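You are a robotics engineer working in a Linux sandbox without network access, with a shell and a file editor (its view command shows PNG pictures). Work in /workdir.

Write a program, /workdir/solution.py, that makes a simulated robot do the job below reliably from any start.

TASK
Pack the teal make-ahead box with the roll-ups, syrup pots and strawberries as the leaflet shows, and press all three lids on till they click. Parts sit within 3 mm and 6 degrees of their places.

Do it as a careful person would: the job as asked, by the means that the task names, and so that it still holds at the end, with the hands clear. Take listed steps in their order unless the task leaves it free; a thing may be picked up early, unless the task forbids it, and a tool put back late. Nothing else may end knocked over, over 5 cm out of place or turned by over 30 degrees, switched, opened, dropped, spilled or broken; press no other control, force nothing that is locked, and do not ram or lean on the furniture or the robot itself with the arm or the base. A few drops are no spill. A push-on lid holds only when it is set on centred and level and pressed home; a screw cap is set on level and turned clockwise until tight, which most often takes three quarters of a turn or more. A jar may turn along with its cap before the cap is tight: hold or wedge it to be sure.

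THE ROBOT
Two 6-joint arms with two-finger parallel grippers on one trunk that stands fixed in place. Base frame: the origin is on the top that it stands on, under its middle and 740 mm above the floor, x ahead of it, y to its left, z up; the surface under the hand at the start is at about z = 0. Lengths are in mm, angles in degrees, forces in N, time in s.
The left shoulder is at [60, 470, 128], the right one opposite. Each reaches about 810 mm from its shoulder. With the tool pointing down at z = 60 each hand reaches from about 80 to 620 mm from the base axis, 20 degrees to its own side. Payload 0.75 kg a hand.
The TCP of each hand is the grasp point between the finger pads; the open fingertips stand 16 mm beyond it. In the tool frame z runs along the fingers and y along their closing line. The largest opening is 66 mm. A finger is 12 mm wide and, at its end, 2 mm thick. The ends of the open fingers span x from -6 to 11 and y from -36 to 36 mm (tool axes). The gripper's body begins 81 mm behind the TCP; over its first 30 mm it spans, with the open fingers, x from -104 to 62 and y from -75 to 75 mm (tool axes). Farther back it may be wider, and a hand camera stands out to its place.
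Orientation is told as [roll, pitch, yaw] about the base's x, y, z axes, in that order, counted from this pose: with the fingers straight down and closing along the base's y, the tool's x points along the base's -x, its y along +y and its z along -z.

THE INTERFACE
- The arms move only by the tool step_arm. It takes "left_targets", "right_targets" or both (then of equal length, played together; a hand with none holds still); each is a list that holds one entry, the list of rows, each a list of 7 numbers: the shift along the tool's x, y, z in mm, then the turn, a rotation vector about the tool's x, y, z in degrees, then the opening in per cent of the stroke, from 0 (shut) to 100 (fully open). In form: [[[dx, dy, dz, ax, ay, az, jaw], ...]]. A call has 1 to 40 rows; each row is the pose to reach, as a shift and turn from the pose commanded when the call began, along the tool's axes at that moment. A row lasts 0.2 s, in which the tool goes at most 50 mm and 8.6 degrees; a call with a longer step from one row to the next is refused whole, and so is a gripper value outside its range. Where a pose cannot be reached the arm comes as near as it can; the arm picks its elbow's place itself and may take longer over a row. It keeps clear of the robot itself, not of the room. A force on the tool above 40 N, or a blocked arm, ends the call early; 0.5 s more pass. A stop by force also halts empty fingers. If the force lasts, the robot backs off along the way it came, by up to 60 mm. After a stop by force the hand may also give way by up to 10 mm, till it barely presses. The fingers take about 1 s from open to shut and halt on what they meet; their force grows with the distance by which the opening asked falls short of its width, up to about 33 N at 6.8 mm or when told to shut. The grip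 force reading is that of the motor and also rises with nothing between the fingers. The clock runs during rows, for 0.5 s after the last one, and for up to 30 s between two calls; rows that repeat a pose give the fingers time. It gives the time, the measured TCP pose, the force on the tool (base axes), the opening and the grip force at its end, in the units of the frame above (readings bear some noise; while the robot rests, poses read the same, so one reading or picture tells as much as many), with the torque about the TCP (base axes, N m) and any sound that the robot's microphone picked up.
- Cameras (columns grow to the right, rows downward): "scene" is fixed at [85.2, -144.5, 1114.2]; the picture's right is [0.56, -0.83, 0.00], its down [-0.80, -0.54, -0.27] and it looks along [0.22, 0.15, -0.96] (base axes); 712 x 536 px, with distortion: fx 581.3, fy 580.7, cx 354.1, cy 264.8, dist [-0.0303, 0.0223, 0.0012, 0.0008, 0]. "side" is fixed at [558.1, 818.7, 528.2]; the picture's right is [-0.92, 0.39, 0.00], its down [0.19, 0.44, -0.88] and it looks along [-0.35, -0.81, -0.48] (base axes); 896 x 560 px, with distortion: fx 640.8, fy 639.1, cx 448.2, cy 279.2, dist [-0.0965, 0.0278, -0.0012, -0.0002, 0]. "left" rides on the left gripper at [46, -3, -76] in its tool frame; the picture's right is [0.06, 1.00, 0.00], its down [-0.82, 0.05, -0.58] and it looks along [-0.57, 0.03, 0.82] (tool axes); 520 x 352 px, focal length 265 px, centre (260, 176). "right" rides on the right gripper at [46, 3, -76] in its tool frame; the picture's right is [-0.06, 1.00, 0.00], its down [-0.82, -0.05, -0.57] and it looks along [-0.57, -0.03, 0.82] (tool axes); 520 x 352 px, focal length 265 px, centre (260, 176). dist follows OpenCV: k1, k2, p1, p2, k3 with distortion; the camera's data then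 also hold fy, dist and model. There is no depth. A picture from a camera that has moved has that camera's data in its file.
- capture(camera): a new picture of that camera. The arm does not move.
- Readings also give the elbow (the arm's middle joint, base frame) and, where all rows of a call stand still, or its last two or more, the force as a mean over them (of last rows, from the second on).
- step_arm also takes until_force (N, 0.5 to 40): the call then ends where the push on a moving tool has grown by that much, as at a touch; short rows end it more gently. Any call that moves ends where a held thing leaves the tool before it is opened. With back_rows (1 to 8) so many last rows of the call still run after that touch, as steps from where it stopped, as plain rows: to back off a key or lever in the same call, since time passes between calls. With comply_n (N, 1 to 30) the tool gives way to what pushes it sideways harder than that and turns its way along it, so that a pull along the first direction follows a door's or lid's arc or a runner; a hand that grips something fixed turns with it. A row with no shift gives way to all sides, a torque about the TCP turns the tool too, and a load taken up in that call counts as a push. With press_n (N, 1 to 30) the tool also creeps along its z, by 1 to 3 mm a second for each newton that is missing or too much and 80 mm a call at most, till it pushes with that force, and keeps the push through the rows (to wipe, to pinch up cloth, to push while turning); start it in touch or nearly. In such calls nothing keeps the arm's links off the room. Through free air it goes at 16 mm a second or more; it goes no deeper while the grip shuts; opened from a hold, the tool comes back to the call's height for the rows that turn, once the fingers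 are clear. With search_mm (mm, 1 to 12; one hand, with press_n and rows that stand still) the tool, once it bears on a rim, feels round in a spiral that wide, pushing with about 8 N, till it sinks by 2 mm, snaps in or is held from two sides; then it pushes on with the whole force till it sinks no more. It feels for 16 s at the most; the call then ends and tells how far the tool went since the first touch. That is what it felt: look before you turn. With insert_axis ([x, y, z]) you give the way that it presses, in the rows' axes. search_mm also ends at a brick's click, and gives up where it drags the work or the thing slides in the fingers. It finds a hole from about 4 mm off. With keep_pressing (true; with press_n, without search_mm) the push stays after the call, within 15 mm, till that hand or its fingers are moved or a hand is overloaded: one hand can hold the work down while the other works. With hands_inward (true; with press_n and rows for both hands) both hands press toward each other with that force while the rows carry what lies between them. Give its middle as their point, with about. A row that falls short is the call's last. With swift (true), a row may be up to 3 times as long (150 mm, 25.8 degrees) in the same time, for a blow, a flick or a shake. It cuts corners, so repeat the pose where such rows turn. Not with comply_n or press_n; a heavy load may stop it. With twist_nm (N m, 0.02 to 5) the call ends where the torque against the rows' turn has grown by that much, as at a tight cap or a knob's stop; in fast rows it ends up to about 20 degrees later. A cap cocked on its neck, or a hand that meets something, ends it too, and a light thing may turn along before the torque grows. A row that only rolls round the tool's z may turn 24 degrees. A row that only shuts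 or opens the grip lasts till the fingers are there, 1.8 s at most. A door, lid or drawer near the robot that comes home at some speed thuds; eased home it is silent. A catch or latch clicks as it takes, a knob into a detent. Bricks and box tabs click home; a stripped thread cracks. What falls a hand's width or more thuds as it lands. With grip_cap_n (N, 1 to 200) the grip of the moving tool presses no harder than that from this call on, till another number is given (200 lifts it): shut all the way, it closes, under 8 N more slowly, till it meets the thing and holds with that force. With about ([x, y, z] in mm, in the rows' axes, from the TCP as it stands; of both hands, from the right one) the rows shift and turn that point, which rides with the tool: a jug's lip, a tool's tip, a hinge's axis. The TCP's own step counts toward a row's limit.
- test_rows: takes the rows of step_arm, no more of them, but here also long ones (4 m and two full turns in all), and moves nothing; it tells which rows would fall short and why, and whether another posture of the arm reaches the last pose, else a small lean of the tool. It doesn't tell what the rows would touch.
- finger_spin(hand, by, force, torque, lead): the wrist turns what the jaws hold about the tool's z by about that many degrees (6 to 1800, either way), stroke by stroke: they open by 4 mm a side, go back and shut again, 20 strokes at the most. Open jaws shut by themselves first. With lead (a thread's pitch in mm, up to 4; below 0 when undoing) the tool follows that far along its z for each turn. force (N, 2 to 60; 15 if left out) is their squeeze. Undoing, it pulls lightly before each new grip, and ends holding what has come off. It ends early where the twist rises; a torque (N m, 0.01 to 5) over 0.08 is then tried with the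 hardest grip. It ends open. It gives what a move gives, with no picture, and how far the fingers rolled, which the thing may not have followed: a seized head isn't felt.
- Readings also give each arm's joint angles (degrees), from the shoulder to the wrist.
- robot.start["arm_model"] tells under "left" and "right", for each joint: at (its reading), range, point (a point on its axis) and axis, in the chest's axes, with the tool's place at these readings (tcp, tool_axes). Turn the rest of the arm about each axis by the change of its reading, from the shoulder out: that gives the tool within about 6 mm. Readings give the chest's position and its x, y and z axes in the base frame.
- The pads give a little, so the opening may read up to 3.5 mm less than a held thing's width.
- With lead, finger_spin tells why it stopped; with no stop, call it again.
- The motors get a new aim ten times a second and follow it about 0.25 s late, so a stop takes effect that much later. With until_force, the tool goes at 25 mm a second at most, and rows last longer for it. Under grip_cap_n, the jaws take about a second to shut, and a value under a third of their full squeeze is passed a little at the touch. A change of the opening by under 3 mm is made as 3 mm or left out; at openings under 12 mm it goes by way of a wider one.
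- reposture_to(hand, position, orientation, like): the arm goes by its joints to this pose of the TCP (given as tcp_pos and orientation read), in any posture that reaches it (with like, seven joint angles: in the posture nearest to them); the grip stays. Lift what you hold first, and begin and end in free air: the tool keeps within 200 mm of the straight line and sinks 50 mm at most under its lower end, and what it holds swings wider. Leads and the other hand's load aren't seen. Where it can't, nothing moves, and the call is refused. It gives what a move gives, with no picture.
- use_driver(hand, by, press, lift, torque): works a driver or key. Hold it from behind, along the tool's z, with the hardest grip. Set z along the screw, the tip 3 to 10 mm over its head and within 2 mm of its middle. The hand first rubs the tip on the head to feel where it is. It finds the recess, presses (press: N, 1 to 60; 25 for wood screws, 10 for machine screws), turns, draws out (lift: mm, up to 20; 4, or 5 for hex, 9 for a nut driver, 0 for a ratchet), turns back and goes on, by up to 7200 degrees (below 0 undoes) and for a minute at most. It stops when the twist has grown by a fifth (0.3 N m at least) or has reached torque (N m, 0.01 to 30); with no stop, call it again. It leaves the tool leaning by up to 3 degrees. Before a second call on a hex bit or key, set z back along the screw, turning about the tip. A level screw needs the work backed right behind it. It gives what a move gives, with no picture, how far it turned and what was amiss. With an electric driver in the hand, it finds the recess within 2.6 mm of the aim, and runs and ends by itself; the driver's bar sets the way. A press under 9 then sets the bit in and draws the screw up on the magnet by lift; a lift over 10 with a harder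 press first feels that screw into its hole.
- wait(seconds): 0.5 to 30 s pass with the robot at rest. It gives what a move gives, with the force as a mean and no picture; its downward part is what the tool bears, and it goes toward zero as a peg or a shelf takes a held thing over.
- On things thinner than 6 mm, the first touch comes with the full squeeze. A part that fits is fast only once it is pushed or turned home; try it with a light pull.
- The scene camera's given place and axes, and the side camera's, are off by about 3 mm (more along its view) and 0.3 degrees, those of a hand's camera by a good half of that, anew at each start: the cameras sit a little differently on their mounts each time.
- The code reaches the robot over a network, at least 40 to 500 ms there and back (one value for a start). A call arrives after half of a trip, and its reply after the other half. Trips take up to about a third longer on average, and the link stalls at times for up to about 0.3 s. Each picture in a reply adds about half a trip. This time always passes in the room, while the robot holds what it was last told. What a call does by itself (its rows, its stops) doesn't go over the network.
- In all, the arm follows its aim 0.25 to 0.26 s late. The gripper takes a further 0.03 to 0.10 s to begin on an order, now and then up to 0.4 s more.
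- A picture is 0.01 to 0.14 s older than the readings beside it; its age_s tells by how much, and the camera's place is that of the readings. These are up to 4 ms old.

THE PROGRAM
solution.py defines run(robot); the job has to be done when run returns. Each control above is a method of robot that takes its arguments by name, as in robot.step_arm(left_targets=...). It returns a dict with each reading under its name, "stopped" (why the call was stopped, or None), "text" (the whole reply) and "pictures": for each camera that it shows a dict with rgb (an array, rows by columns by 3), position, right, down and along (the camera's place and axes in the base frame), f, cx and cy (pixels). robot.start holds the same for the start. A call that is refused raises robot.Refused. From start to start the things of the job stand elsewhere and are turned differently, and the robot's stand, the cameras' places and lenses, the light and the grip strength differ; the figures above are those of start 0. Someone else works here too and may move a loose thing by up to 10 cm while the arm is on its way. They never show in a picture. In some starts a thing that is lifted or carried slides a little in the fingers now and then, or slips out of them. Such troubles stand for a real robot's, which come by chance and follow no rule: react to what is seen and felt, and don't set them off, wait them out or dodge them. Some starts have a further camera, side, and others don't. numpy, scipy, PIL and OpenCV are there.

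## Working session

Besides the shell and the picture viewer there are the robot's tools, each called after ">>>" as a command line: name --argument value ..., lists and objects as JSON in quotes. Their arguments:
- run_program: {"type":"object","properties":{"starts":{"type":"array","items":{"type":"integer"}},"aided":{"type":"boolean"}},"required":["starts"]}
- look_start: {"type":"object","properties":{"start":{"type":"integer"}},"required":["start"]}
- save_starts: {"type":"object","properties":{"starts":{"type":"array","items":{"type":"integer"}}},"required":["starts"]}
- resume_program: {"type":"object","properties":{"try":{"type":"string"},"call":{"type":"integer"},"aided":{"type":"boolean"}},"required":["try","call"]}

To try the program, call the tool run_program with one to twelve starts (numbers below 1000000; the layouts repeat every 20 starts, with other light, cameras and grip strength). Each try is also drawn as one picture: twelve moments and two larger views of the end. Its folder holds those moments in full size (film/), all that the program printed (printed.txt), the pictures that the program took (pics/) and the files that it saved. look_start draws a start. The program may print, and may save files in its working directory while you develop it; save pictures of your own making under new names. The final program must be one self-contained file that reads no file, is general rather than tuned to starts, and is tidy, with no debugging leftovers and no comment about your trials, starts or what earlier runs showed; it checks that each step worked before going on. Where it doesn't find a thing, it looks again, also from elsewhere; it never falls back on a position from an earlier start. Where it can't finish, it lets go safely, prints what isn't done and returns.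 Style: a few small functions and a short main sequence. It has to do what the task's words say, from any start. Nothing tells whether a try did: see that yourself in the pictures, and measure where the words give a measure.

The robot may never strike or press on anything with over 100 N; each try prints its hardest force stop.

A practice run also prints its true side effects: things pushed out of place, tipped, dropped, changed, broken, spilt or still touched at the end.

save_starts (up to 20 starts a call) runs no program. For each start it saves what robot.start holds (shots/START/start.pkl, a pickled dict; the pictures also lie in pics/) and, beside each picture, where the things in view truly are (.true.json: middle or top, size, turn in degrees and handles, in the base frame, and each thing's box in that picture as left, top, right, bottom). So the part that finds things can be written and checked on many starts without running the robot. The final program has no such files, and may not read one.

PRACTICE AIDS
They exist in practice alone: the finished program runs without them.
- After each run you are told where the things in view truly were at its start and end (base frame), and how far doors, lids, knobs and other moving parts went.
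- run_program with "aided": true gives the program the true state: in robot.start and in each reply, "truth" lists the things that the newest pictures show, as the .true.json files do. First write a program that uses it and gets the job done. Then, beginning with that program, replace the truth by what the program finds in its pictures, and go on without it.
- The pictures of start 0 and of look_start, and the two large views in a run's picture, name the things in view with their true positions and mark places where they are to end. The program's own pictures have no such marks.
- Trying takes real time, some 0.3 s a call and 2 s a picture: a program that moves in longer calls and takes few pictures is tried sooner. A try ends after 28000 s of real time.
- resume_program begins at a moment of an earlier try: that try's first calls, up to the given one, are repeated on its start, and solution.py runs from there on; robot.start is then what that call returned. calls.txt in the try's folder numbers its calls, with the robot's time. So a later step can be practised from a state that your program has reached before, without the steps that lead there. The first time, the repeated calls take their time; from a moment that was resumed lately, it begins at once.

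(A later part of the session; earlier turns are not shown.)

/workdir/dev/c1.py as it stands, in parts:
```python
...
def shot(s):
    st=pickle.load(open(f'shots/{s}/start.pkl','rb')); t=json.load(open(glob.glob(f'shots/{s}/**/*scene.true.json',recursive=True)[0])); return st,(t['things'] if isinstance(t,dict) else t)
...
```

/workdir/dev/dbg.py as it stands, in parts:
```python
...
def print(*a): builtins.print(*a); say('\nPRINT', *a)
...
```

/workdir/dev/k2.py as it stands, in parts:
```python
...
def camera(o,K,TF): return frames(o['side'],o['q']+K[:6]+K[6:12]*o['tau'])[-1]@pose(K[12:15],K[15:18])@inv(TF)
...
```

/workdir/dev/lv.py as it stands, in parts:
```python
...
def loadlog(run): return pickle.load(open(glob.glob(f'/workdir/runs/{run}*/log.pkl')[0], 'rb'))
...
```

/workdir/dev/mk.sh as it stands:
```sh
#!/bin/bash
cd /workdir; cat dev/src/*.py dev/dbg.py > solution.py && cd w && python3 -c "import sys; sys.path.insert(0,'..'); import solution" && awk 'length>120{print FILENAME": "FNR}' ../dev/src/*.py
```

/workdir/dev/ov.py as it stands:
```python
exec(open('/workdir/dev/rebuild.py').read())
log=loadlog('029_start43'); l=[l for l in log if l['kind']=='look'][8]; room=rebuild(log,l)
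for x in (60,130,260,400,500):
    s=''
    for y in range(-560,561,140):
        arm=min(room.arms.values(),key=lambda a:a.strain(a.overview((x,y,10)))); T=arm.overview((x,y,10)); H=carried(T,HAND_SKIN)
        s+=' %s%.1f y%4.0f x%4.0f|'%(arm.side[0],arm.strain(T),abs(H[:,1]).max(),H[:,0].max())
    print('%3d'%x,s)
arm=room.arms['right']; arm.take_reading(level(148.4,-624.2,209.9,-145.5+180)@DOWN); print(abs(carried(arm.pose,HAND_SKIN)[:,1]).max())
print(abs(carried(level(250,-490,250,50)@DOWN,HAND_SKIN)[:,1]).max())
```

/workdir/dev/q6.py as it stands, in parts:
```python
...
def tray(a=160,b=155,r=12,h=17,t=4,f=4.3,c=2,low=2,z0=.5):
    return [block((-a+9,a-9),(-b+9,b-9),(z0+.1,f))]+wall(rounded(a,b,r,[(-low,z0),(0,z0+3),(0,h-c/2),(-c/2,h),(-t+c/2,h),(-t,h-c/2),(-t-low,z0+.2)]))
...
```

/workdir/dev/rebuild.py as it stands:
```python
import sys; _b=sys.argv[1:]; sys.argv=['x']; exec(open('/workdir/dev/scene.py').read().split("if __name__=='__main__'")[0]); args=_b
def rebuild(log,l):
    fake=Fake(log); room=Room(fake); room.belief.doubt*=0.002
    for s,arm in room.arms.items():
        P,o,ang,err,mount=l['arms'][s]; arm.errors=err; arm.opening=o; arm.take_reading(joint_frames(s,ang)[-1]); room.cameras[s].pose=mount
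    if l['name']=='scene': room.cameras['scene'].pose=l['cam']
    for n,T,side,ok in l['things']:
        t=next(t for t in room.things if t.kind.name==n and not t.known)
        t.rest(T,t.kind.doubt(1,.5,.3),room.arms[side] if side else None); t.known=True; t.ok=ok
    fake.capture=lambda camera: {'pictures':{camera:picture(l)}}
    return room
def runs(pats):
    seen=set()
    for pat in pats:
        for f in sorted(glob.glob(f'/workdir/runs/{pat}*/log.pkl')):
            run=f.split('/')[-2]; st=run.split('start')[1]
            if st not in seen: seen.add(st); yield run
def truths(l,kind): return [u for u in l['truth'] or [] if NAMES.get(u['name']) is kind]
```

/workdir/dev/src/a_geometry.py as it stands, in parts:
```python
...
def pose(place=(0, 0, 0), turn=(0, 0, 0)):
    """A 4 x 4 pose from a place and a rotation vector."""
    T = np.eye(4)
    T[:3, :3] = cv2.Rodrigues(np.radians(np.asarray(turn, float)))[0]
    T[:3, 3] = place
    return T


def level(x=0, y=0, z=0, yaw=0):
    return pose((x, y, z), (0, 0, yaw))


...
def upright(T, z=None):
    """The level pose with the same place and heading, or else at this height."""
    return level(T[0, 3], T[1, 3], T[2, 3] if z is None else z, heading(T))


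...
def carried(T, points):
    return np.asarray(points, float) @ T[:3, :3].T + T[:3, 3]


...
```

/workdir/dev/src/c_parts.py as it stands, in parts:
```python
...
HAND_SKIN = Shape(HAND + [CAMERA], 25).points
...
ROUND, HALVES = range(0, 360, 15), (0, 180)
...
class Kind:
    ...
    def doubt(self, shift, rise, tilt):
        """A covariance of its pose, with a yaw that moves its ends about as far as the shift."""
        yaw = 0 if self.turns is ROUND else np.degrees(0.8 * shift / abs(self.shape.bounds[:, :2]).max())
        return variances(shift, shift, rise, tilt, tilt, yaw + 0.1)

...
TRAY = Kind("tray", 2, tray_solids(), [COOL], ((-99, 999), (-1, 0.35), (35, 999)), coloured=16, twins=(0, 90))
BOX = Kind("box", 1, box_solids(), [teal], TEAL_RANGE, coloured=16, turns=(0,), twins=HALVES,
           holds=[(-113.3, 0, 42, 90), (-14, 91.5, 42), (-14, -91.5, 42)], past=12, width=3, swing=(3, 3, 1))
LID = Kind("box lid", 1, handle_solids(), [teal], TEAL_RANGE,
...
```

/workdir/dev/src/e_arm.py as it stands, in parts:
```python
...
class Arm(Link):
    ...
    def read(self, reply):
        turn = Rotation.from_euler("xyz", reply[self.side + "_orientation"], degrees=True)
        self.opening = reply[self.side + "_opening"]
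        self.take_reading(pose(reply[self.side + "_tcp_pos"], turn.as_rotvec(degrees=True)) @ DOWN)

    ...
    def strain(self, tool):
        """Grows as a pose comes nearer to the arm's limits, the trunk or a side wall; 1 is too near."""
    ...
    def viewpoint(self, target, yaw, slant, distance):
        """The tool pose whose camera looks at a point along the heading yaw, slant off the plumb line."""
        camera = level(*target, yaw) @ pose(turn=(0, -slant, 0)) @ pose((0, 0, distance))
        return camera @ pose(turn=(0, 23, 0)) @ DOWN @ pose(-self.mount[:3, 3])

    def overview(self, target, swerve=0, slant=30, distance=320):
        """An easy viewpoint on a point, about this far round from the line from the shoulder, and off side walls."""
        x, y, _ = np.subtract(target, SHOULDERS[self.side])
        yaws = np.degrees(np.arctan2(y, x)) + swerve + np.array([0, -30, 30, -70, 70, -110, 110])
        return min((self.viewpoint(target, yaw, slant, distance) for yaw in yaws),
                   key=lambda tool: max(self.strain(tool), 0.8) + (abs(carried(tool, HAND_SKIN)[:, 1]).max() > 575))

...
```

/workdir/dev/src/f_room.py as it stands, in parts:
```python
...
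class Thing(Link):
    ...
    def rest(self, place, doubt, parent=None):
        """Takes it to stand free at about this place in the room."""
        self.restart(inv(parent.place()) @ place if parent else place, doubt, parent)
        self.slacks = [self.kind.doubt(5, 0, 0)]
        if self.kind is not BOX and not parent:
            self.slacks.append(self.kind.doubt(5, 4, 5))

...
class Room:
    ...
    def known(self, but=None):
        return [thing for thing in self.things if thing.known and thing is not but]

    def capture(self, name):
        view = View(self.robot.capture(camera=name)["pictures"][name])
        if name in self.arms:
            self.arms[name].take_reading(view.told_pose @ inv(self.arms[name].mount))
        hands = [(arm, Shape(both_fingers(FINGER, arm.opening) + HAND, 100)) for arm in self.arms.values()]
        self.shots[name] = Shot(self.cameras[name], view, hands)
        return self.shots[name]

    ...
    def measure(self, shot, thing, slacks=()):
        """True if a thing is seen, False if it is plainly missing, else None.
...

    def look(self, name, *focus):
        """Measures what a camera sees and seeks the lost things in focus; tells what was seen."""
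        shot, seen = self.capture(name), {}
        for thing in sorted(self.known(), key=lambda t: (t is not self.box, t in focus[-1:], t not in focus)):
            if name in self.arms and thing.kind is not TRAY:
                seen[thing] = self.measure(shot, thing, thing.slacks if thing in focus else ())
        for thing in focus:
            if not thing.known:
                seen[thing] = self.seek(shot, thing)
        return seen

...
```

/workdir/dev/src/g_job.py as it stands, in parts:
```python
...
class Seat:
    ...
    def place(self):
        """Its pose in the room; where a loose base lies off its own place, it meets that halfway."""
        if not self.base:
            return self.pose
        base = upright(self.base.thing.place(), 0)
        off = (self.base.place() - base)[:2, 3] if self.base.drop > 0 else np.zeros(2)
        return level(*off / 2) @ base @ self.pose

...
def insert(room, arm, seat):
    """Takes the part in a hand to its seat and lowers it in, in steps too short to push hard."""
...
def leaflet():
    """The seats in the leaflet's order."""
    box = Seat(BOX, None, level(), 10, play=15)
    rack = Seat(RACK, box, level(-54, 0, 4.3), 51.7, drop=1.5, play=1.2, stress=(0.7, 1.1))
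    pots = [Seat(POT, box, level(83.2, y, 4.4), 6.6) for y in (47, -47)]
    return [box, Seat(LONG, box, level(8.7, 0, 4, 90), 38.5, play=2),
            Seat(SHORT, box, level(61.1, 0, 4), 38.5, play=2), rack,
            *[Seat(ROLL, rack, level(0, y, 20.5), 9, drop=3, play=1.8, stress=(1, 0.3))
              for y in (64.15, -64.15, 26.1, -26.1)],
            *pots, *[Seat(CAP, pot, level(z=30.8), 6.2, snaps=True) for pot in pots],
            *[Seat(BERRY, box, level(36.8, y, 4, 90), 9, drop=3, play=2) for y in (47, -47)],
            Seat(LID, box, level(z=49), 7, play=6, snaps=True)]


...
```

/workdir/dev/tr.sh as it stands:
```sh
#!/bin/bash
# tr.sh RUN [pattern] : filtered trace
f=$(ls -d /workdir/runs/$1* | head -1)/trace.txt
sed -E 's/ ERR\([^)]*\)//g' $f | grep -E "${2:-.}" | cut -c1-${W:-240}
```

```bash
cd /workdir; python3 - <<'E'
import sys; sys.path.insert(0,'/workdir/dev'); from ed import *
sub('e_',"""        return min((self.viewpoint(target, yaw, slant, distance) for yaw in yaws),
                   key=lambda tool: max(self.strain(tool), 0.8) + (abs(carried(tool, HAND_SKIN)[:, 1]).max() > 575))""",
"""        return min((self.viewpoint(target, yaw, slant, distance) for yaw in yaws),
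                   key=lambda tool: (abs(carried(tool, HAND_SKIN)[:, 1]).max() > 575, max(self.strain(tool), 0.8)))""")
sub('c_',"turns=(0,), twins=HALVES,\n","turns=(0,), twins=HALVES, vague=0.006,\n")
sub('f_','''    def look(self, name, *focus):''','''    def align(self, shot, tray):
        """Corrects the place of a tray, whose rim is too unclear to correct the camera by."""
        fit = self.fit(shot, tray)
        if fit and fit.share > 0.8 and fit.length > 300:
            tray.rest(upright(shot.camera.place() @ fit.pose, 0), TRAY.doubt(5, 0.4, 0.2))

    def look(self, name, *focus):''')
sub('f_','''        for thing in sorted(self.known(), key=lambda t: (t is not self.box, t in focus[-1:], t not in focus)):
            if name in self.arms and thing.kind is not TRAY:
                seen[thing] = self.measure(shot, thing, thing.slacks if thing in focus else ())
''','''        in_turn = sorted(self.known(), key=lambda t: (t is not self.box, t in focus[-1:], t not in focus))
        for thing in in_turn if name in self.arms else ():
            if thing.kind is TRAY:
                self.align(shot, thing)
            else:
                seen[thing] = self.measure(shot, thing, thing.slacks if thing in focus else ())
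''')
sub('g_',"level(-54, 0, 4.3)","level(-54, 0.5, 4.3)")
E
dev/mk.sh; python3 dev/ov.py
cat > dev/tray2.py <<'E'
exec(open('/workdir/dev/rebuild.py').read())
np.set_printoptions(precision=1,suppress=True,linewidth=200)
for run in args:
    log=loadlog(run); L=[l for l in log if l['kind']=='look']; P=[T for n,T,_,_ in L[0]['things'] if n=='tray']; hist=[[],[]]
    for l in L[5:]:
        if l['name']=='scene': continue
        room=rebuild(log,l); shot=room.capture(l['name'])
        for k,t in enumerate(t for t in room.known() if t.kind is TRAY):
            t.rest(P[k],TRAY.doubt(5,.4,.2)); room.align(shot,t)
            if norm(t.pose-P[k])>0:
                P[k]=t.pose; tr=[u for u in l['truth'] if 'tray' in u['name'] and norm(u['centre'][:2]-t.pose[:2,3])<30]
                if tr: hist[k].append(np.r_[t.pose[:2,3]-tr[0]['centre'][:2]])
    for h in hist: h=np.array(h); print(run,len(h),'first',h[:2].ravel(),'median',np.median(h,0),'sd',h.std(0),'max',abs(h-np.median(h,0)).max(0),flush=True)
E
export OMP_NUM_THREADS=1 OPENBLAS_NUM_THREADS=1; (python3 dev/tray2.py 029_start41 029_start52 & python3 dev/tray2.py 029_start53 029_start54; wait)
```

```text
 60  r2.3 y 565 x  78| r1.1 y 461 x  56| r0.8 y 316 x 241| r0.6 y 260 x  58| l0.7 y 115 x 244| l0.5 y 255 x 244| l0.8 y 315 x 242| l1.1 y 461 x  55| l2.2 y 561 x 192|
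130  r1.6 y 563 x 264| r0.9 y 557 x 297| r0.8 y 424 x 288| r0.6 y 236 x 120| r0.3 y 186 x 193| l0.5 y 275 x 302| l0.7 y 424 x 289| l1.0 y 558 x 299| l1.6 y 562 x 265|
260  r0.6 y 548 x 342| r0.8 y 409 x 346| r0.6 y 465 x 308| r0.8 y 312 x 282| r0.4 y 180 x 295| l0.8 y 313 x 282| l0.6 y 466 x 308| l0.8 y 407 x 346| l0.6 y 547 x 342|
400  r0.3 y 574 x 410| r0.3 y 517 x 391| r0.4 y 415 x 404| r0.3 y 291 x 414| l0.7 y 166 x 419| l0.3 y 292 x 413| l0.4 y 416 x 403| l0.4 y 517 x 389| l0.4 y 573 x 409|
500  r0.6 y 551 x 558| r0.3 y 513 x 490| r0.3 y 406 x 500| r0.6 y 284 x 509| l0.9 y 154 x 515| l0.5 y 285 x 508| l0.3 y 406 x 499| l0.3 y 513 x 488| l0.6 y 549 x 557|
698.0954383294122
559.0500136508055
029_start53 19 first [-2.4 -3.6 -1.5 -0.8] median [-2.4 -3.5] sd [1.6 1.2] max [4.6 2.7]
029_start53 7 first [ -6.8  -6.5  -3.9 -20.8] median [-5.8 -3.5] sd [1.1 7.4] max [ 2.  17.2]
029_start41 20 first [ 2.2 -1.3  1.1  0.7] median [ 1.1 -1. ] sd [1.1 3.4] max [ 2.6 14.5]
029_start41 21 first [ 2.5 -3.6  4.9 -0. ] median [ 2.  -2.4] sd [0.9 0.9] max [2.9 2.4]
029_start54 21 first [-1.9 -5.2 -2.4 -6.8] median [-2.5 -5.7] sd [0.7 1.6] max [1.5 2.5]
029_start54 19 first [ 5.  -5.7  7.  -3.5] median [ 3.1 -3.8] sd [1.7 1.4] max [3.9 3. ]
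029_start52 15 first [-5.1 -3.7 -0.3 -1.2] median [-0.4 -1.6] sd [1.5 0.9] max [4.7 2.1]
029_start52 25 first [-5.8 -7.4 -3.   1.2] median [-3.  -0.4] sd [1.1 2. ] max [2.8 7.1]
```

```bash
cd /workdir; sed -i 's/if fit and fit.share > 0.8 and fit.length > 300:/if fit and fit.share > 0.8 and fit.length > 300 and fit.surprise < 7:/' dev/src/f_room.py; dev/mk.sh
```

```text
(no output)
```

>>> run_program --starts '[43,58,59,60,61,62,63,64,65,66]' --aided true

```text
start 43: the program ran to its end; ended at 1044 s after 552 calls; force stops 0; side effects: none; picture: runs/030_start43/film.png
truly, at the start (base frame, mm): make-ahead box middle [363.0, -5.0, 28.0], turned -92.0 degrees; long divider middle [283.0, -260.0, 27.0], turned -90.0 degrees; short divider middle [243.0, -225.0, 27.0], turned -90.0 degrees; roll-up rack middle [410.0, 380.0, 24.0], turned -90.0 degrees; french toast roll-up middle [484.0, 225.0, 22.0], turned -90.0 degrees; french toast roll-up middle [428.0, 225.0, 22.0], turned -90.0 degrees; french toast roll-up middle [372.0, 225.0, 22.0], turned -90.0 degrees; french toast roll-up middle [316.0, 225.0, 22.0], turned -90.0 degrees; syrup pot middle [239.0, 432.0, 21.0], turned -100.0 degrees; garnish strawberry middle [253.0, 260.0, 21.0], turned -90.0 degrees; syrup pot middle [260.0, 335.0, 21.0], turned -90.0 degrees; garnish strawberry middle [253.0, 185.0, 21.0], turned -90.0 degrees; syrup pot lid middle [139.0, -303.0, 5.0], turned 36.0 degrees; syrup pot lid middle [255.0, -425.0, 9.0], turned -90.0 degrees; make-ahead box lid middle [415.0, -315.0, 18.0], turned -90.0 degrees; roll-up tray middle [365.0, 295.0, 9.0], turned -90.0 degrees
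truly, at the end (base frame, mm): make-ahead box middle [188.0, 5.0, 28.0], turned -90.0 degrees; long divider middle [188.0, -3.0, 27.0], turned 180.0 degrees; short divider middle [188.0, -55.0, 27.0], turned -90.0 degrees; roll-up rack middle [189.0, 59.0, 24.0], turned -90.0 degrees; french toast roll-up middle [216.0, 60.0, 21.0], turned -90.0 degrees; french toast roll-up middle [163.0, 60.0, 21.0], turned -90.0 degrees; french toast roll-up middle [252.0, 59.0, 21.0], turned -90.0 degrees; french toast roll-up middle [125.0, 60.0, 21.0], turned -89.0 degrees; syrup pot middle [142.0, -78.0, 21.0], turned -164.0 degrees; garnish strawberry middle [143.0, -32.0, 20.0], turned 0.0 degrees; syrup pot middle [235.0, -78.0, 21.0], turned -122.0 degrees; garnish strawberry middle [236.0, -32.0, 20.0], turned 2.0 degrees; syrup pot lid middle [234.0, -78.0, 36.0], turned 95.0 degrees; syrup pot lid middle [142.0, -77.0, 36.0], turned -30.0 degrees; make-ahead box lid middle [188.0, 5.0, 63.0], turned -90.0 degrees; box lid tray middle [365.0, -315.0, 8.0], turned -90.0 degrees
Setback: the syrup pot is not where it was
The box is packed and its three lids have clicked.

start 58: the program ran to its end; ended at 179 s after 102 calls; force stops 0; side effects: none; picture: runs/030_start58/film.png
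truly, at the start (base frame, mm): make-ahead box middle [339.0, 92.0, 28.0], turned 7.0 degrees; long divider middle [162.0, -201.0, 23.0], turned -113.0 degrees; short divider middle [243.0, -125.0, 27.0], turned -90.0 degrees; roll-up rack middle [410.0, 480.0, 24.0], turned -90.0 degrees; french toast roll-up middle [484.0, 325.0, 22.0], turned -90.0 degrees; french toast roll-up middle [428.0, 325.0, 22.0], turned -90.0 degrees; french toast roll-up middle [372.0, 325.0, 22.0], turned -90.0 degrees; french toast roll-up middle [316.0, 325.0, 22.0], turned -90.0 degrees; syrup pot middle [260.0, 510.0, 21.0], turned -90.0 degrees; garnish strawberry middle [253.0, 360.0, 21.0], turned -90.0 degrees; syrup pot middle [260.0, 435.0, 21.0], turned -90.0 degrees; garnish strawberry middle [253.0, 285.0, 21.0], turned -90.0 degrees; syrup pot lid middle [245.0, -245.0, 9.0], turned -90.0 degrees; syrup pot lid middle [255.0, -325.0, 9.0], turned -90.0 degrees; make-ahead box lid middle [415.0, -215.0, 18.0], turned -90.0 degrees; roll-up tray middle [365.0, 395.0, 9.0], turned -90.0 degrees
truly, at the end (base frame, mm): make-ahead box middle [339.0, 92.0, 28.0], turned 7.0 degrees; long divider middle [162.0, -201.0, 23.0], turned -113.0 degrees; short divider middle [243.0, -125.0, 27.0], turned -90.0 degrees; roll-up rack middle [410.0, 480.0, 24.0], turned -90.0 degrees; french toast roll-up middle [484.0, 325.0, 22.0], turned -90.0 degrees; french toast roll-up middle [428.0, 325.0, 22.0], turned -90.0 degrees; french toast roll-up middle [372.0, 325.0, 22.0], turned -90.0 degrees; french toast roll-up middle [316.0, 325.0, 22.0], turned -90.0 degrees; syrup pot middle [260.0, 510.0, 21.0], turned -90.0 degrees; garnish strawberry middle [253.0, 360.0, 21.0],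 turned -90.0 degrees; syrup pot middle [260.0, 435.0, 21.0], turned -90.0 degrees; garnish strawberry middle [253.0, 285.0, 21.0], turned -90.0 degrees; syrup pot lid middle [245.0, -245.0, 9.0], turned -90.0 degrees; syrup pot lid middle [255.0, -325.0, 9.0], turned -90.0 degrees; make-ahead box lid middle [415.0, -215.0, 18.0], turned -90.0 degrees; roll-up tray middle [365.0, 395.0, 9.0], turned -90.0 degrees
Setback: the left hand falls short
Setback: the left hand falls short
Setback: the left hand falls short
Setback: the left hand falls short
Setback: the left hand falls short
Setback: the left hand falls short
Setback: the left hand falls short
Setback: the left hand falls short
Setback: the left hand falls short
Setback: the left hand falls short
Stopped: the box could not be put in place
Not done: box, long divider, short divider, rack, roll-up, roll-up, roll-up, roll-up, syrup pot, syrup pot, pot lid, pot lid, strawberry, strawberry, box lid

start 59: the program ran to its end; ended at 1130 s after 599 calls; force stops 0; side effects: none; picture: runs/030_start59/film.png
truly, at the start (base frame, mm): make-ahead box middle [299.0, -30.0, 28.0], turned 3.0 degrees; long divider middle [283.0, -260.0, 27.0], turned -90.0 degrees; short divider middle [243.0, -225.0, 27.0], turned -90.0 degrees; roll-up rack middle [410.0, 380.0, 24.0], turned -90.0 degrees; french toast roll-up middle [484.0, 225.0, 22.0], turned -90.0 degrees; french toast roll-up middle [428.0, 225.0, 22.0], turned -90.0 degrees; french toast roll-up middle [372.0, 225.0, 22.0], turned -90.0 degrees; french toast roll-up middle [316.0, 225.0, 22.0], turned -90.0 degrees; syrup pot middle [260.0, 410.0, 21.0], turned -90.0 degrees; garnish strawberry middle [253.0, 260.0, 21.0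], turned -90.0 degrees; syrup pot middle [260.0, 335.0, 21.0], turned -90.0 degrees; garnish strawberry middle [253.0, 185.0, 21.0], turned -90.0 degrees; syrup pot lid middle [94.0, -338.0, 5.0], turned -48.0 degrees; syrup pot lid middle [255.0, -425.0, 9.0], turned -90.0 degrees; make-ahead box lid middle [415.0, -315.0, 18.0], turned -90.0 degrees; roll-up tray middle [365.0, 295.0, 9.0], turned -90.0 degrees
truly, at the end (base frame, mm): make-ahead box middle [192.0, 5.0, 28.0], turned -91.0 degrees; long divider middle [191.0, -2.0, 27.0], turned 179.0 degrees; short divider middle [191.0, -55.0, 27.0], turned -90.0 degrees; roll-up rack middle [192.0, 58.0, 24.0], turned -91.0 degrees; french toast roll-up middle [218.0, 58.0, 21.0], turned -90.0 degrees; french toast roll-up middle [165.0, 58.0, 21.0], turned -91.0 degrees; french toast roll-up middle [256.0, 57.0, 21.0], turned -91.0 degrees; french toast roll-up middle [128.0, 58.0, 21.0], turned -90.0 degrees; syrup pot middle [145.0, -76.0, 21.0], turned -149.0 degrees; garnish strawberry middle [145.0, -32.0, 20.0], turned 1.0 degrees; syrup pot middle [238.0, -79.0, 21.0], turned -121.0 degrees; garnish strawberry middle [238.0, -30.0, 20.0], turned -2.0 degrees; syrup pot lid middle [238.0, -79.0, 36.0], turned -3.0 degrees; syrup pot lid middle [145.0, -76.0, 35.0], turned -30.0 degrees; make-ahead box lid middle [192.0, 5.0, 62.0], turned -91.0 degrees; box lid tray middle [365.0, -315.0, 8.0], turned -90.0 degrees
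Setback: the syrup pot does not go in
Setback: the box lid is not where it was
The box is packed and its three lids have clicked.

start 60: the program ran to its end; ended at 1298 s after 635 calls; force stops 0; side effects: none; picture: runs/030_start60/film.png
truly, at the start (base frame, mm): make-ahead box middle [344.0, -11.0, 28.0], turned -83.0 degrees; long divider middle [283.0, -260.0, 27.0], turned -90.0 degrees; short divider middle [243.0, -225.0, 27.0], turned -90.0 degrees; roll-up rack middle [395.0, 359.0, 24.0], turned 87.0 degrees; french toast roll-up middle [484.0, 225.0, 22.0], turned -90.0 degrees; french toast roll-up middle [428.0, 225.0, 22.0], turned -90.0 degrees; french toast roll-up middle [372.0, 225.0, 22.0], turned -90.0 degrees; french toast roll-up middle [316.0, 225.0, 22.0], turned -90.0 degrees; syrup pot middle [260.0, 410.0, 21.0], turned -90.0 degrees; garnish strawberry middle [253.0, 260.0, 21.0], turned -90.0 degrees; syrup pot middle [260.0, 335.0, 21.0], turned -90.0 degrees; garnish strawberry middle [253.0, 185.0, 21.0], turned -90.0 degrees; syrup pot lid middle [132.0, -285.0, 5.0], turned 85.0 degrees; syrup pot lid middle [264.0, -447.0, 9.0], turned -79.0 degrees; make-ahead box lid middle [415.0, -315.0, 18.0], turned -90.0 degrees; make-ahead box leaflet middle [630.0, -10.0, 133.0], turned -90.0 degrees
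truly, at the end (base frame, mm): make-ahead box middle [179.0, 21.0, 28.0], turned -95.0 degrees; long divider middle [177.0, 13.0, 27.0], turned -5.0 degrees; short divider middle [173.0, -39.0, 27.0], turned -95.0 degrees; roll-up rack middle [183.0, 75.0, 24.0], turned 85.0 degrees; french toast roll-up middle [208.0, 71.0, 21.0], turned -95.0 degrees; french toast roll-up middle [156.0, 76.0, 21.0], turned -95.0 degrees; french toast roll-up middle [247.0, 68.0, 21.0], turned -96.0 degrees; french toast roll-up middle [118.0, 80.0, 21.0], turned -95.0 degrees; syrup pot middle [125.0, -58.0, 21.0], turned -166.0 degrees; garnish strawberry middle [123.0, -3.0, 20.0], turned -12.0 degrees; syrup pot middle [218.0, -65.0, 21.0], turned -129.0 degrees; garnish strawberry middle [222.0, -22.0, 20.0], turned -5.0 degrees; syrup pot lid middle [218.0, -65.0, 35.0], turned 109.0 degrees; syrup pot lid middle [125.0, -58.0, 36.0], turned -54.0 degrees; make-ahead box lid middle [415.0, -315.0, 18.0], turned -90.0 degrees; box lid tray middle [365.0, -315.0, 8.0], turned -90.0 degrees
Setback: the roll-up is not where it was
Setback: stopped in row 1 (left hand): the held thing left the tool; the commanded pose is now the measured one
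Setback: stopped in row 10 (left hand): the held thing left the tool; the commanded pose is now the measured one
Setback: stopped in row 4 (right hand): the force on the tool changed by as much as was asked; the commanded pose now lies on the row's line, as far along as the tool got
Setback: stopped in row 5 (right hand): the force on the tool changed by as much as was asked; the commanded pose now lies on the row's line, as far along as the tool got
Setback: the fingers do not get round the strawberry
Setback: stopped in row 5 (right hand): the force on the tool changed by as much as was asked; the commanded pose now lies on the row's line, as far along as the tool got
Setback: the fingers do not get round the strawberry
Setback: stopped in row 6 (left hand): the force on the tool changed by as much as was asked; the commanded pose now lies on the row's line, as far along as the tool got
Setback: stopped in row 5 (right hand): the force on the tool changed by as much as was asked; the commanded pose now lies on the row's line, as far along as the tool got
Setback: stopped in row 6 (right hand): the force on the tool changed by as much as was asked; the commanded pose now lies on the row's line, as far along as the tool got
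Setback: stopped in row 5 (right hand): the force on the tool changed by as much as was asked; the commanded pose now lies on the row's line, as far along as the tool got
Stopped: the strawberry could not be put in place
Not done: strawberry, box lid

start 61: the program ran to its end; ended at 717 s after 407 calls; force stops 0; side effects: none; picture: runs/030_start61/film.png
truly, at the start (base frame, mm): make-ahead box middle [362.0, -19.0, 28.0], turned -93.0 degrees; long divider middle [130.0, -268.0, 23.0], turned -130.0 degrees; short divider middle [243.0, -225.0, 27.0], turned -90.0 degrees; roll-up rack middle [410.0, 380.0, 24.0], turned -90.0 degrees; french toast roll-up middle [484.0, 225.0, 22.0], turned -90.0 degrees; french toast roll-up middle [428.0, 225.0, 22.0], turned -90.0 degrees; french toast roll-up middle [372.0, 225.0, 22.0], turned -90.0 degrees; french toast roll-up middle [316.0, 225.0, 22.0], turned -90.0 degrees; syrup pot middle [240.0, 425.0, 21.0], turned 82.0 degrees; garnish strawberry middle [253.0, 260.0, 21.0], turned -90.0 degrees; syrup pot middle [260.0, 335.0, 21.0], turned -90.0 degrees; garnish strawberry middle [253.0, 185.0, 21.0], turned -90.0 degrees; syrup pot lid middle [245.0, -345.0, 9.0], turned -90.0 degrees; syrup pot lid middle [261.0, -447.0, 9.0], turned 12.0 degrees; make-ahead box lid middle [415.0, -315.0, 18.0], turned -90.0 degrees; roll-up tray middle [365.0, 295.0, 9.0], turned -90.0 degrees
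truly, at the end (base frame, mm): make-ahead box middle [195.0, 7.0, 28.0], turned -90.0 degrees; long divider middle [195.0, -1.0, 27.0], turned 180.0 degrees; short divider middle [195.0, -53.0, 27.0], turned -91.0 degrees; roll-up rack middle [195.0, 62.0, 24.0], turned -90.0 degrees; french toast roll-up middle [220.0, 62.0, 21.0], turned -90.0 degrees; french toast roll-up middle [168.0, 62.0, 21.0], turned -90.0 degrees; french toast roll-up middle [260.0, 62.0, 21.0], turned -90.0 degrees; french toast roll-up middle [130.0, 61.0, 21.0], turned -90.0 degrees; syrup pot middle [240.0, 425.0, 21.0], turned 82.0 degrees; garnish strawberry middle [253.0, 260.0, 21.0], turned -90.0 degrees; syrup pot middle [260.0, 335.0, 21.0], turned -90.0 degrees; garnish strawberry middle [253.0, 185.0, 21.0], turned -90.0 degrees; syrup pot lid middle [245.0, -345.0, 9.0], turned -90.0 degrees; syrup pot lid middle [261.0, -447.0, 9.0], turned 12.0 degrees; make-ahead box lid middle [415.0, -315.0, 18.0], turned -90.0 degrees; box lid tray middle [365.0, -315.0, 8.0], turned -90.0 degrees
Setback: the fingers have missed the syrup pot
Setback: the fingers have missed the syrup pot
Setback: the fingers have missed the syrup pot
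Setback: the syrup pot is not where it was
Setback: the fingers have missed the syrup pot
Setback: the fingers have missed the syrup pot
Setback: the fingers have missed the syrup pot
Setback: the fingers have missed the syrup pot
Setback: the fingers have missed the syrup pot
Setback: the fingers have missed the syrup pot
Stopped: the syrup pot could not be put in place
Not done: syrup pot, syrup pot, pot lid, pot lid, strawberry, strawberry, box lid

start 62: the program ran to its end; ended at 1190 s after 566 calls; force stops 0; side effects: none; picture: runs/030_start62/film.png
truly, at the start (base frame, mm): make-ahead box middle [314.0, 85.0, 28.0], turned -93.0 degrees; long divider middle [283.0, -160.0, 27.0], turned -90.0 degrees; short divider middle [243.0, -125.0, 27.0], turned -90.0 degrees; roll-up rack middle [400.0, 489.0, 24.0], turned -90.0 degrees; french toast roll-up middle [474.0, 334.0, 22.0], turned -90.0 degrees; french toast roll-up middle [418.0, 334.0, 22.0], turned -90.0 degrees; french toast roll-up middle [362.0, 334.0, 22.0], turned -90.0 degrees; french toast roll-up middle [306.0, 334.0, 22.0], turned -90.0 degrees; syrup pot middle [250.0, 519.0, 21.0], turned -90.0 degrees; garnish strawberry middle [244.0, 369.0, 21.0], turned -90.0 degrees; syrup pot middle [266.0, 442.0, 21.0], turned -26.0 degrees; garnish strawberry middle [244.0, 294.0, 21.0], turned -90.0 degrees; syrup pot lid middle [104.0, -283.0, 5.0], turned -76.0 degrees; syrup pot lid middle [255.0, -325.0, 9.0], turned -90.0 degrees; make-ahead box lid middle [411.0, -180.0, 18.0], turned 89.0 degrees; roll-up tray middle [356.0, 404.0, 9.0], turned -90.0 degrees
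truly, at the end (base frame, mm): make-ahead box middle [191.0, 70.0, 28.0], turned -90.0 degrees; long divider middle [191.0, 62.0, 27.0], turned -180.0 degrees; short divider middle [191.0, 9.0, 27.0], turned -90.0 degrees; roll-up rack middle [191.0, 124.0, 24.0], turned -90.0 degrees; french toast roll-up middle [216.0, 124.0, 21.0], turned -90.0 degrees; french toast roll-up middle [164.0, 124.0, 21.0], turned -90.0 degrees; french toast roll-up middle [253.0, 123.0, 21.0], turned -90.0 degrees; french toast roll-up middle [126.0, 124.0, 21.0], turned -90.0 degrees; syrup pot middle [144.0, -13.0, 21.0], turned -179.0 degrees; garnish strawberry middle [145.0, 34.0, 20.0], turned -1.0 degrees; syrup pot middle [238.0, -13.0, 21.0], turned -86.0 degrees; garnish strawberry middle [237.0, 33.0, 20.0], turned -1.0 degrees; syrup pot lid middle [238.0, -13.0, 36.0], turned -46.0 degrees; syrup pot lid middle [144.0, -13.0, 36.0], turned -45.0 degrees; make-ahead box lid middle [191.0, 70.0, 62.0], turned 90.0 degrees; roll-up tray middle [355.0, 404.0, 9.0], turned -90.0 degrees
The box is packed and its three lids have clicked.

start 63: the program ran to its end; ended at 1166 s after 623 calls; force stops 0; side effects: none; picture: runs/030_start63/film.png
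truly, at the start (base frame, mm): make-ahead box middle [363.0, -5.0, 28.0], turned -92.0 degrees; long divider middle [283.0, -260.0, 27.0], turned -90.0 degrees; short divider middle [243.0, -225.0, 27.0], turned -90.0 degrees; roll-up rack middle [410.0, 380.0, 24.0], turned -90.0 degrees; french toast roll-up middle [484.0, 225.0, 22.0], turned -90.0 degrees; french toast roll-up middle [428.0, 225.0, 22.0], turned -90.0 degrees; french toast roll-up middle [372.0, 225.0, 22.0], turned -90.0 degrees; french toast roll-up middle [316.0, 225.0, 22.0], turned -90.0 degrees; syrup pot middle [239.0, 432.0, 21.0], turned -100.0 degrees; garnish strawberry middle [253.0, 260.0, 21.0], turned -90.0 degrees; syrup pot middle [260.0, 335.0, 21.0], turned -90.0 degrees; garnish strawberry middle [253.0, 185.0, 21.0], turned -90.0 degrees; syrup pot lid middle [139.0, -303.0, 5.0], turned 36.0 degrees; syrup pot lid middle [255.0, -425.0, 9.0], turned -90.0 degrees; make-ahead box lid middle [415.0, -315.0, 18.0], turned -90.0 degrees; roll-up tray middle [365.0, 295.0, 9.0], turned -90.0 degrees
truly, at the end (base frame, mm): make-ahead box middle [190.0, 7.0, 28.0], turned -90.0 degrees; long divider middle [190.0, 0.0, 27.0], turned 0.0 degrees; short divider middle [190.0, -54.0, 27.0], turned -89.0 degrees; roll-up rack middle [189.0, 62.0, 24.0], turned -89.0 degrees; french toast roll-up middle [214.0, 63.0, 21.0], turned -89.0 degrees; french toast roll-up middle [162.0, 62.0, 21.0], turned -89.0 degrees; french toast roll-up middle [254.0, 63.0, 21.0], turned -89.0 degrees; french toast roll-up middle [124.0, 62.0, 21.0], turned -89.0 degrees; syrup pot middle [145.0, -76.0, 21.0], turned -161.0 degrees; garnish strawberry middle [145.0, -30.0, 20.0], turned 0.0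 degrees; syrup pot middle [238.0, -74.0, 21.0], turned -123.0 degrees; garnish strawberry middle [237.0, -29.0, 20.0], turned 2.0 degrees; syrup pot lid middle [238.0, -74.0, 35.0], turned 96.0 degrees; syrup pot lid middle [145.0, -76.0, 35.0], turned -30.0 degrees; make-ahead box lid middle [190.0, 7.0, 62.0], turned -90.0 degrees; box lid tray middle [365.0, -315.0, 8.0], turned -90.0 degrees
Setback: the syrup pot is not where it was
Setback: the fingers have missed the pot lid
The box is packed and its three lids have clicked.

start 64: the program ran to its end; ended at 893 s after 541 calls; force stops 0; side effects: none; picture: runs/030_start64/film.png
truly, at the start (base frame, mm): make-ahead box middle [337.0, -18.0, 28.0], turned -92.0 degrees; long divider middle [283.0, -260.0, 27.0], turned -90.0 degrees; short divider middle [243.0, -225.0, 27.0], turned -90.0 degrees; roll-up rack middle [399.0, 349.0, 25.0], turned -87.0 degrees; french toast roll-up middle [484.0, 225.0, 22.0], turned -90.0 degrees; french toast roll-up middle [428.0, 225.0, 22.0], turned -90.0 degrees; french toast roll-up middle [372.0, 225.0, 22.0], turned -90.0 degrees; french toast roll-up middle [316.0, 225.0, 22.0], turned -90.0 degrees; syrup pot middle [269.0, 432.0, 21.0], turned 171.0 degrees; garnish strawberry middle [253.0, 260.0, 21.0], turned -90.0 degrees; syrup pot middle [260.0, 335.0, 21.0], turned -90.0 degrees; garnish strawberry middle [253.0, 185.0, 21.0], turned -90.0 degrees; syrup pot lid middle [110.0, -269.0, 5.0], turned -92.0 degrees; syrup pot lid middle [255.0, -425.0, 9.0], turned -90.0 degrees; make-ahead box lid middle [415.0, -315.0, 18.0], turned -90.0 degrees; roll-up tray middle [365.0, 295.0, 9.0], turned -90.0 degrees
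truly, at the end (base frame, mm): make-ahead box middle [188.0, 4.0, 28.0], turned -90.0 degrees; long divider middle [187.0, -4.0, 27.0], turned 0.0 degrees; short divider middle [187.0, -57.0, 27.0], turned -90.0 degrees; roll-up rack middle [188.0, 59.0, 24.0], turned -90.0 degrees; french toast roll-up middle [213.0, 59.0, 21.0], turned -90.0 degrees; french toast roll-up middle [161.0, 59.0, 21.0], turned -90.0 degrees; french toast roll-up middle [251.0, 59.0, 21.0], turned -91.0 degrees; french toast roll-up middle [123.0, 59.0, 21.0], turned -90.0 degrees; syrup pot middle [141.0, -78.0, 21.0], turned 111.0 degrees; garnish strawberry middle [142.0, -33.0, 20.0], turned -1.0 degrees; syrup pot middle [234.0, -79.0, 21.0], turned -121.0 degrees; garnish strawberry middle [234.0, -33.0, 20.0], turned 1.0 degrees; syrup pot lid middle [234.0, -79.0, 36.0], turned -78.0 degrees; syrup pot lid middle [141.0, -78.0, 35.0], turned -30.0 degrees; make-ahead box lid middle [188.0, 4.0, 63.0], turned -90.0 degrees; box lid tray middle [365.0, -315.0, 8.0], turned -90.0 degrees
The box is packed and its three lids have clicked.

start 65: the program ran to its end; ended at 1039 s after 609 calls; force stops 0; side effects: none; picture: runs/030_start65/film.png
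truly, at the start (base frame, mm): make-ahead box middle [294.0, -12.0, 28.0], turned -5.0 degrees; long divider middle [283.0, -260.0, 27.0], turned -90.0 degrees; short divider middle [243.0, -225.0, 27.0], turned -90.0 degrees; roll-up rack middle [410.0, 380.0, 24.0], turned -90.0 degrees; french toast roll-up middle [485.0, 254.0, 22.0], turned 108.0 degrees; french toast roll-up middle [430.0, 225.0, 22.0], turned -90.0 degrees; french toast roll-up middle [374.0, 225.0, 22.0], turned -90.0 degrees; french toast roll-up middle [318.0, 225.0, 22.0], turned -90.0 degrees; syrup pot middle [260.0, 410.0, 21.0], turned -90.0 degrees; garnish strawberry middle [253.0, 260.0, 21.0], turned -90.0 degrees; syrup pot middle [260.0, 335.0, 21.0], turned -90.0 degrees; garnish strawberry middle [253.0, 185.0, 21.0], turned -90.0 degrees; syrup pot lid middle [112.0, -308.0, 5.0], turned -100.0 degrees; syrup pot lid middle [255.0, -425.0, 9.0], turned -90.0 degrees; make-ahead box lid middle [415.0, -315.0, 18.0], turned -90.0 degrees; roll-up tray middle [365.0, 295.0, 9.0], turned -90.0 degrees
truly, at the end (base frame, mm): make-ahead box middle [195.0, 11.0, 28.0], turned -89.0 degrees; long divider middle [195.0, 3.0, 27.0], turned -179.0 degrees; short divider middle [195.0, -48.0, 27.0], turned -89.0 degrees; roll-up rack middle [195.0, 66.0, 24.0], turned -89.0 degrees; french toast roll-up middle [222.0, 65.0, 21.0], turned 91.0 degrees; french toast roll-up middle [170.0, 65.0, 21.0], turned -89.0 degrees; french toast roll-up middle [259.0, 67.0, 21.0], turned -90.0 degrees; french toast roll-up middle [130.0, 64.0, 21.0], turned -89.0 degrees; syrup pot middle [150.0, -72.0, 21.0], turned -149.0 degrees; garnish strawberry middle [150.0, -26.0, 20.0], turned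 1.0 degrees; syrup pot middle [243.0, -70.0, 21.0], turned -128.0 degrees; garnish strawberry middle [240.0, -27.0, 20.0], turned -3.0 degrees; syrup pot lid middle [244.0, -70.0, 36.0], turned -54.0 degrees; syrup pot lid middle [150.0, -72.0, 35.0], turned -29.0 degrees; make-ahead box lid middle [195.0, 11.0, 62.0], turned -89.0 degrees; box lid tray middle [365.0, -315.0, 8.0], turned -90.0 degrees
Setback: the rack is not where it was
Setback: stopped in row 7 (left hand): the held thing left the tool; the commanded pose is now the measured one
Setback: stopped in row 6 (right hand): the held thing left the tool; the commanded pose is now the measured one
The box is packed and its three lids have clicked.

start 66: the program ran to its end; ended at 799 s after 417 calls; force stops 0; side effects: none; picture: runs/030_start66/film.png
truly, at the start (base frame, mm): make-ahead box middle [367.0, -14.0, 28.0], turned -90.0 degrees; long divider middle [112.0, -264.0, 23.0], turned -69.0 degrees; short divider middle [243.0, -225.0, 27.0], turned -90.0 degrees; roll-up rack middle [392.0, 386.0, 24.0], turned -86.0 degrees; french toast roll-up middle [475.0, 236.0, 22.0], turned -86.0 degrees; french toast roll-up middle [419.0, 232.0, 22.0], turned -87.0 degrees; french toast roll-up middle [363.0, 229.0, 22.0], turned -86.0 degrees; french toast roll-up middle [307.0, 225.0, 22.0], turned -87.0 degrees; syrup pot middle [240.0, 406.0, 21.0], turned -86.0 degrees; garnish strawberry middle [242.0, 256.0, 21.0], turned -86.0 degrees; syrup pot middle [264.0, 330.0, 21.0], turned -148.0 degrees; garnish strawberry middle [247.0, 181.0, 21.0], turned -86.0 degrees; syrup pot lid middle [245.0, -345.0, 9.0], turned -90.0 degrees; syrup pot lid middle [272.0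, -441.0, 9.0], turned -143.0 degrees; make-ahead box lid middle [415.0, -315.0, 18.0], turned -90.0 degrees; roll-up tray middle [352.0, 298.0, 9.0], turned -86.0 degrees
truly, at the end (base frame, mm): make-ahead box middle [193.0, 4.0, 28.0], turned -90.0 degrees; long divider middle [193.0, -4.0, 27.0], turned -180.0 degrees; short divider middle [193.0, -56.0, 27.0], turned -90.0 degrees; roll-up rack middle [193.0, 56.0, 24.0], turned -90.0 degrees; french toast roll-up middle [220.0, 57.0, 21.0], turned -90.0 degrees; french toast roll-up middle [166.0, 57.0, 21.0], turned -90.0 degrees; french toast roll-up middle [256.0, 55.0, 21.0], turned -90.0 degrees; french toast roll-up middle [128.0, 55.0, 21.0], turned -89.0 degrees; syrup pot middle [240.0, 406.0, 21.0], turned -86.0 degrees; garnish strawberry middle [242.0, 256.0, 21.0], turned -86.0 degrees; syrup pot middle [264.0, 330.0, 21.0], turned -148.0 degrees; garnish strawberry middle [247.0, 181.0, 21.0], turned -86.0 degrees; syrup pot lid middle [245.0, -345.0, 9.0], turned -90.0 degrees; syrup pot lid middle [272.0, -441.0, 9.0], turned -143.0 degrees; make-ahead box lid middle [415.0, -315.0, 18.0], turned -90.0 degrees; box lid tray middle [365.0, -315.0, 8.0], turned -90.0 degrees
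Setback: the syrup pot is not where it was
Setback: the syrup pot is not where it was
Setback: the syrup pot is not where it was
Setback: the syrup pot is not where it was
Setback: the fingers have missed the syrup pot
Setback: the syrup pot is not where it was
Setback: the syrup pot is not where it was
Setback: the fingers have missed the syrup pot
Setback: the syrup pot is not where it was
Setback: the fingers have missed the syrup pot
Stopped: the syrup pot could not be put in place
Not done: syrup pot, syrup pot, pot lid, pot lid, strawberry, strawberry, box lid
```

```bash
cd /workdir; python3 dev/score.py 030; W=230 dev/tr.sh 030_start61 'SOUGHT|PRINT|fill syrup' | sed -E 's/(LOOK [0-9]+ #[0-9]+ [a-z]+).*(SOUGHT syrup[^;]*;?.*)/\1 \2/' | cut -c1-230 | head -50
```

```text
030_start43  divid: 1.0 divid: 1.5 rack: 1.0 roll-: 1.9 1.5 0.2 1.5 pot: 1.1 0.5 lid: 1.1 1.8 straw: 2.0 1.0 lid: 1.4
030_start58  divid: 347.9/-30°! divid: 274.0/83°! rack: 413.8/83°! roll-: 271.2/83°! 231.4/83°! 199.6/83°! 180.1/83°! pot: 393.5! 326.0! lid: 351.7! 417.8! straw: 246.3/-7°! 183.8/-7°! lid: 316.3/83°!
030_start59  divid: 2.2 divid: 2.5 rack: 0.9 roll-: 1.2 1.9 1.1 1.4 pot: 1.7 0.6 lid: 0.6 1.7 straw: 0.6 3.6! lid: 2.0
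030_start60  divid: 1.2 divid: 1.4 rack: 0.7 roll-: 2.3 2.0 1.4 1.8 pot: 0.1 1.4 lid: 1.4 0.1 straw: 10.4/-7°! 2.3 lid: 410.6/5°!
030_start61  divid: 1.0 divid: 1.5 rack: 1.0 roll-: 1.5 1.3 1.3 0.8 pot: 501.5! 411.9! lid: 268.5! 371.0! straw: 290.0/-90°! 215.1/-90°! lid: 390.0!
030_start62  divid: 1.4 divid: 1.1 rack: 1.0 roll-: 1.0 1.3 1.2 0.2 pot: 1.5 1.8 lid: 1.1 0.5 straw: 1.3 0.2 lid: 1.0
030_start63  divid: 1.0 divid: 0.5 rack: 1.0 roll-: 2.3 2.1 1.0 1.8 pot: 1.1 1.8 lid: 1.8 1.1 straw: 2.0 0.8 lid: 1.0
030_start64  divid: 1.4 divid: 1.1 rack: 1.0 roll-: 1.1 1.3 1.5 1.3 pot: 1.5 1.1 lid: 1.1 1.5 straw: 1.0 1.0 lid: 1.4
030_start65  divid: 1.0 divid: 1.8 rack: 1.4 roll-: 1.9 2.1 0.8 0.2 pot: 0.6 0.8 lid: 1.7 0.6 straw: 0.5 4.7/-4°! lid: 1.4
030_start66  divid: 1.0 divid: 1.5 rack: 2.0 roll-: 1.3 1.3 3.2! 3.1! pot: 485.5! 410.2! lid: 265.5! 362.9! straw: 288.8/-86°! 213.9/-86°! lid: 388.6!
LOOK 1 #5 scene 22.4s: SOUGHT tray (359.7 297.0 0.0 | 90.1 tilt 0.0); SOUGHT tray (360.2 -316.7 0.0 | 90.1 tilt 0.0); SOUGHT box (356.6 -18.9 0.0 | -93.2 tilt 0.0); SOUGHT box lid (413.3 -314.2 4.3 | 90.5 tilt 0.0); SOUGHT rack (4
-- fill syrup pot
PRINT Setback: the fingers have missed the syrup pot
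PRINT Setback: the fingers have missed the syrup pot
PRINT Setback: the fingers have missed the syrup pot
PRINT Setback: the syrup pot is not where it was
LOOK 128 #337 right SOUGHT syrup pot (247.7 -359.1 4.3 | -0.0 tilt 0.0)
LOOK 129 #339 right SOUGHT syrup pot (247.5 -360.8 4.3 | -0.0 tilt 0.0)
PRINT Setback: the fingers have missed the syrup pot
PRINT Setback: the fingers have missed the syrup pot
PRINT Setback: the fingers have missed the syrup pot
PRINT Setback: the fingers have missed the syrup pot
PRINT Setback: the fingers have missed the syrup pot
PRINT Setback: the fingers have missed the syrup pot
PRINT Stopped: the syrup pot could not be put in place
PRINT Not done: syrup pot, syrup pot, pot lid, pot lid, strawberry, strawberry, box lid
```

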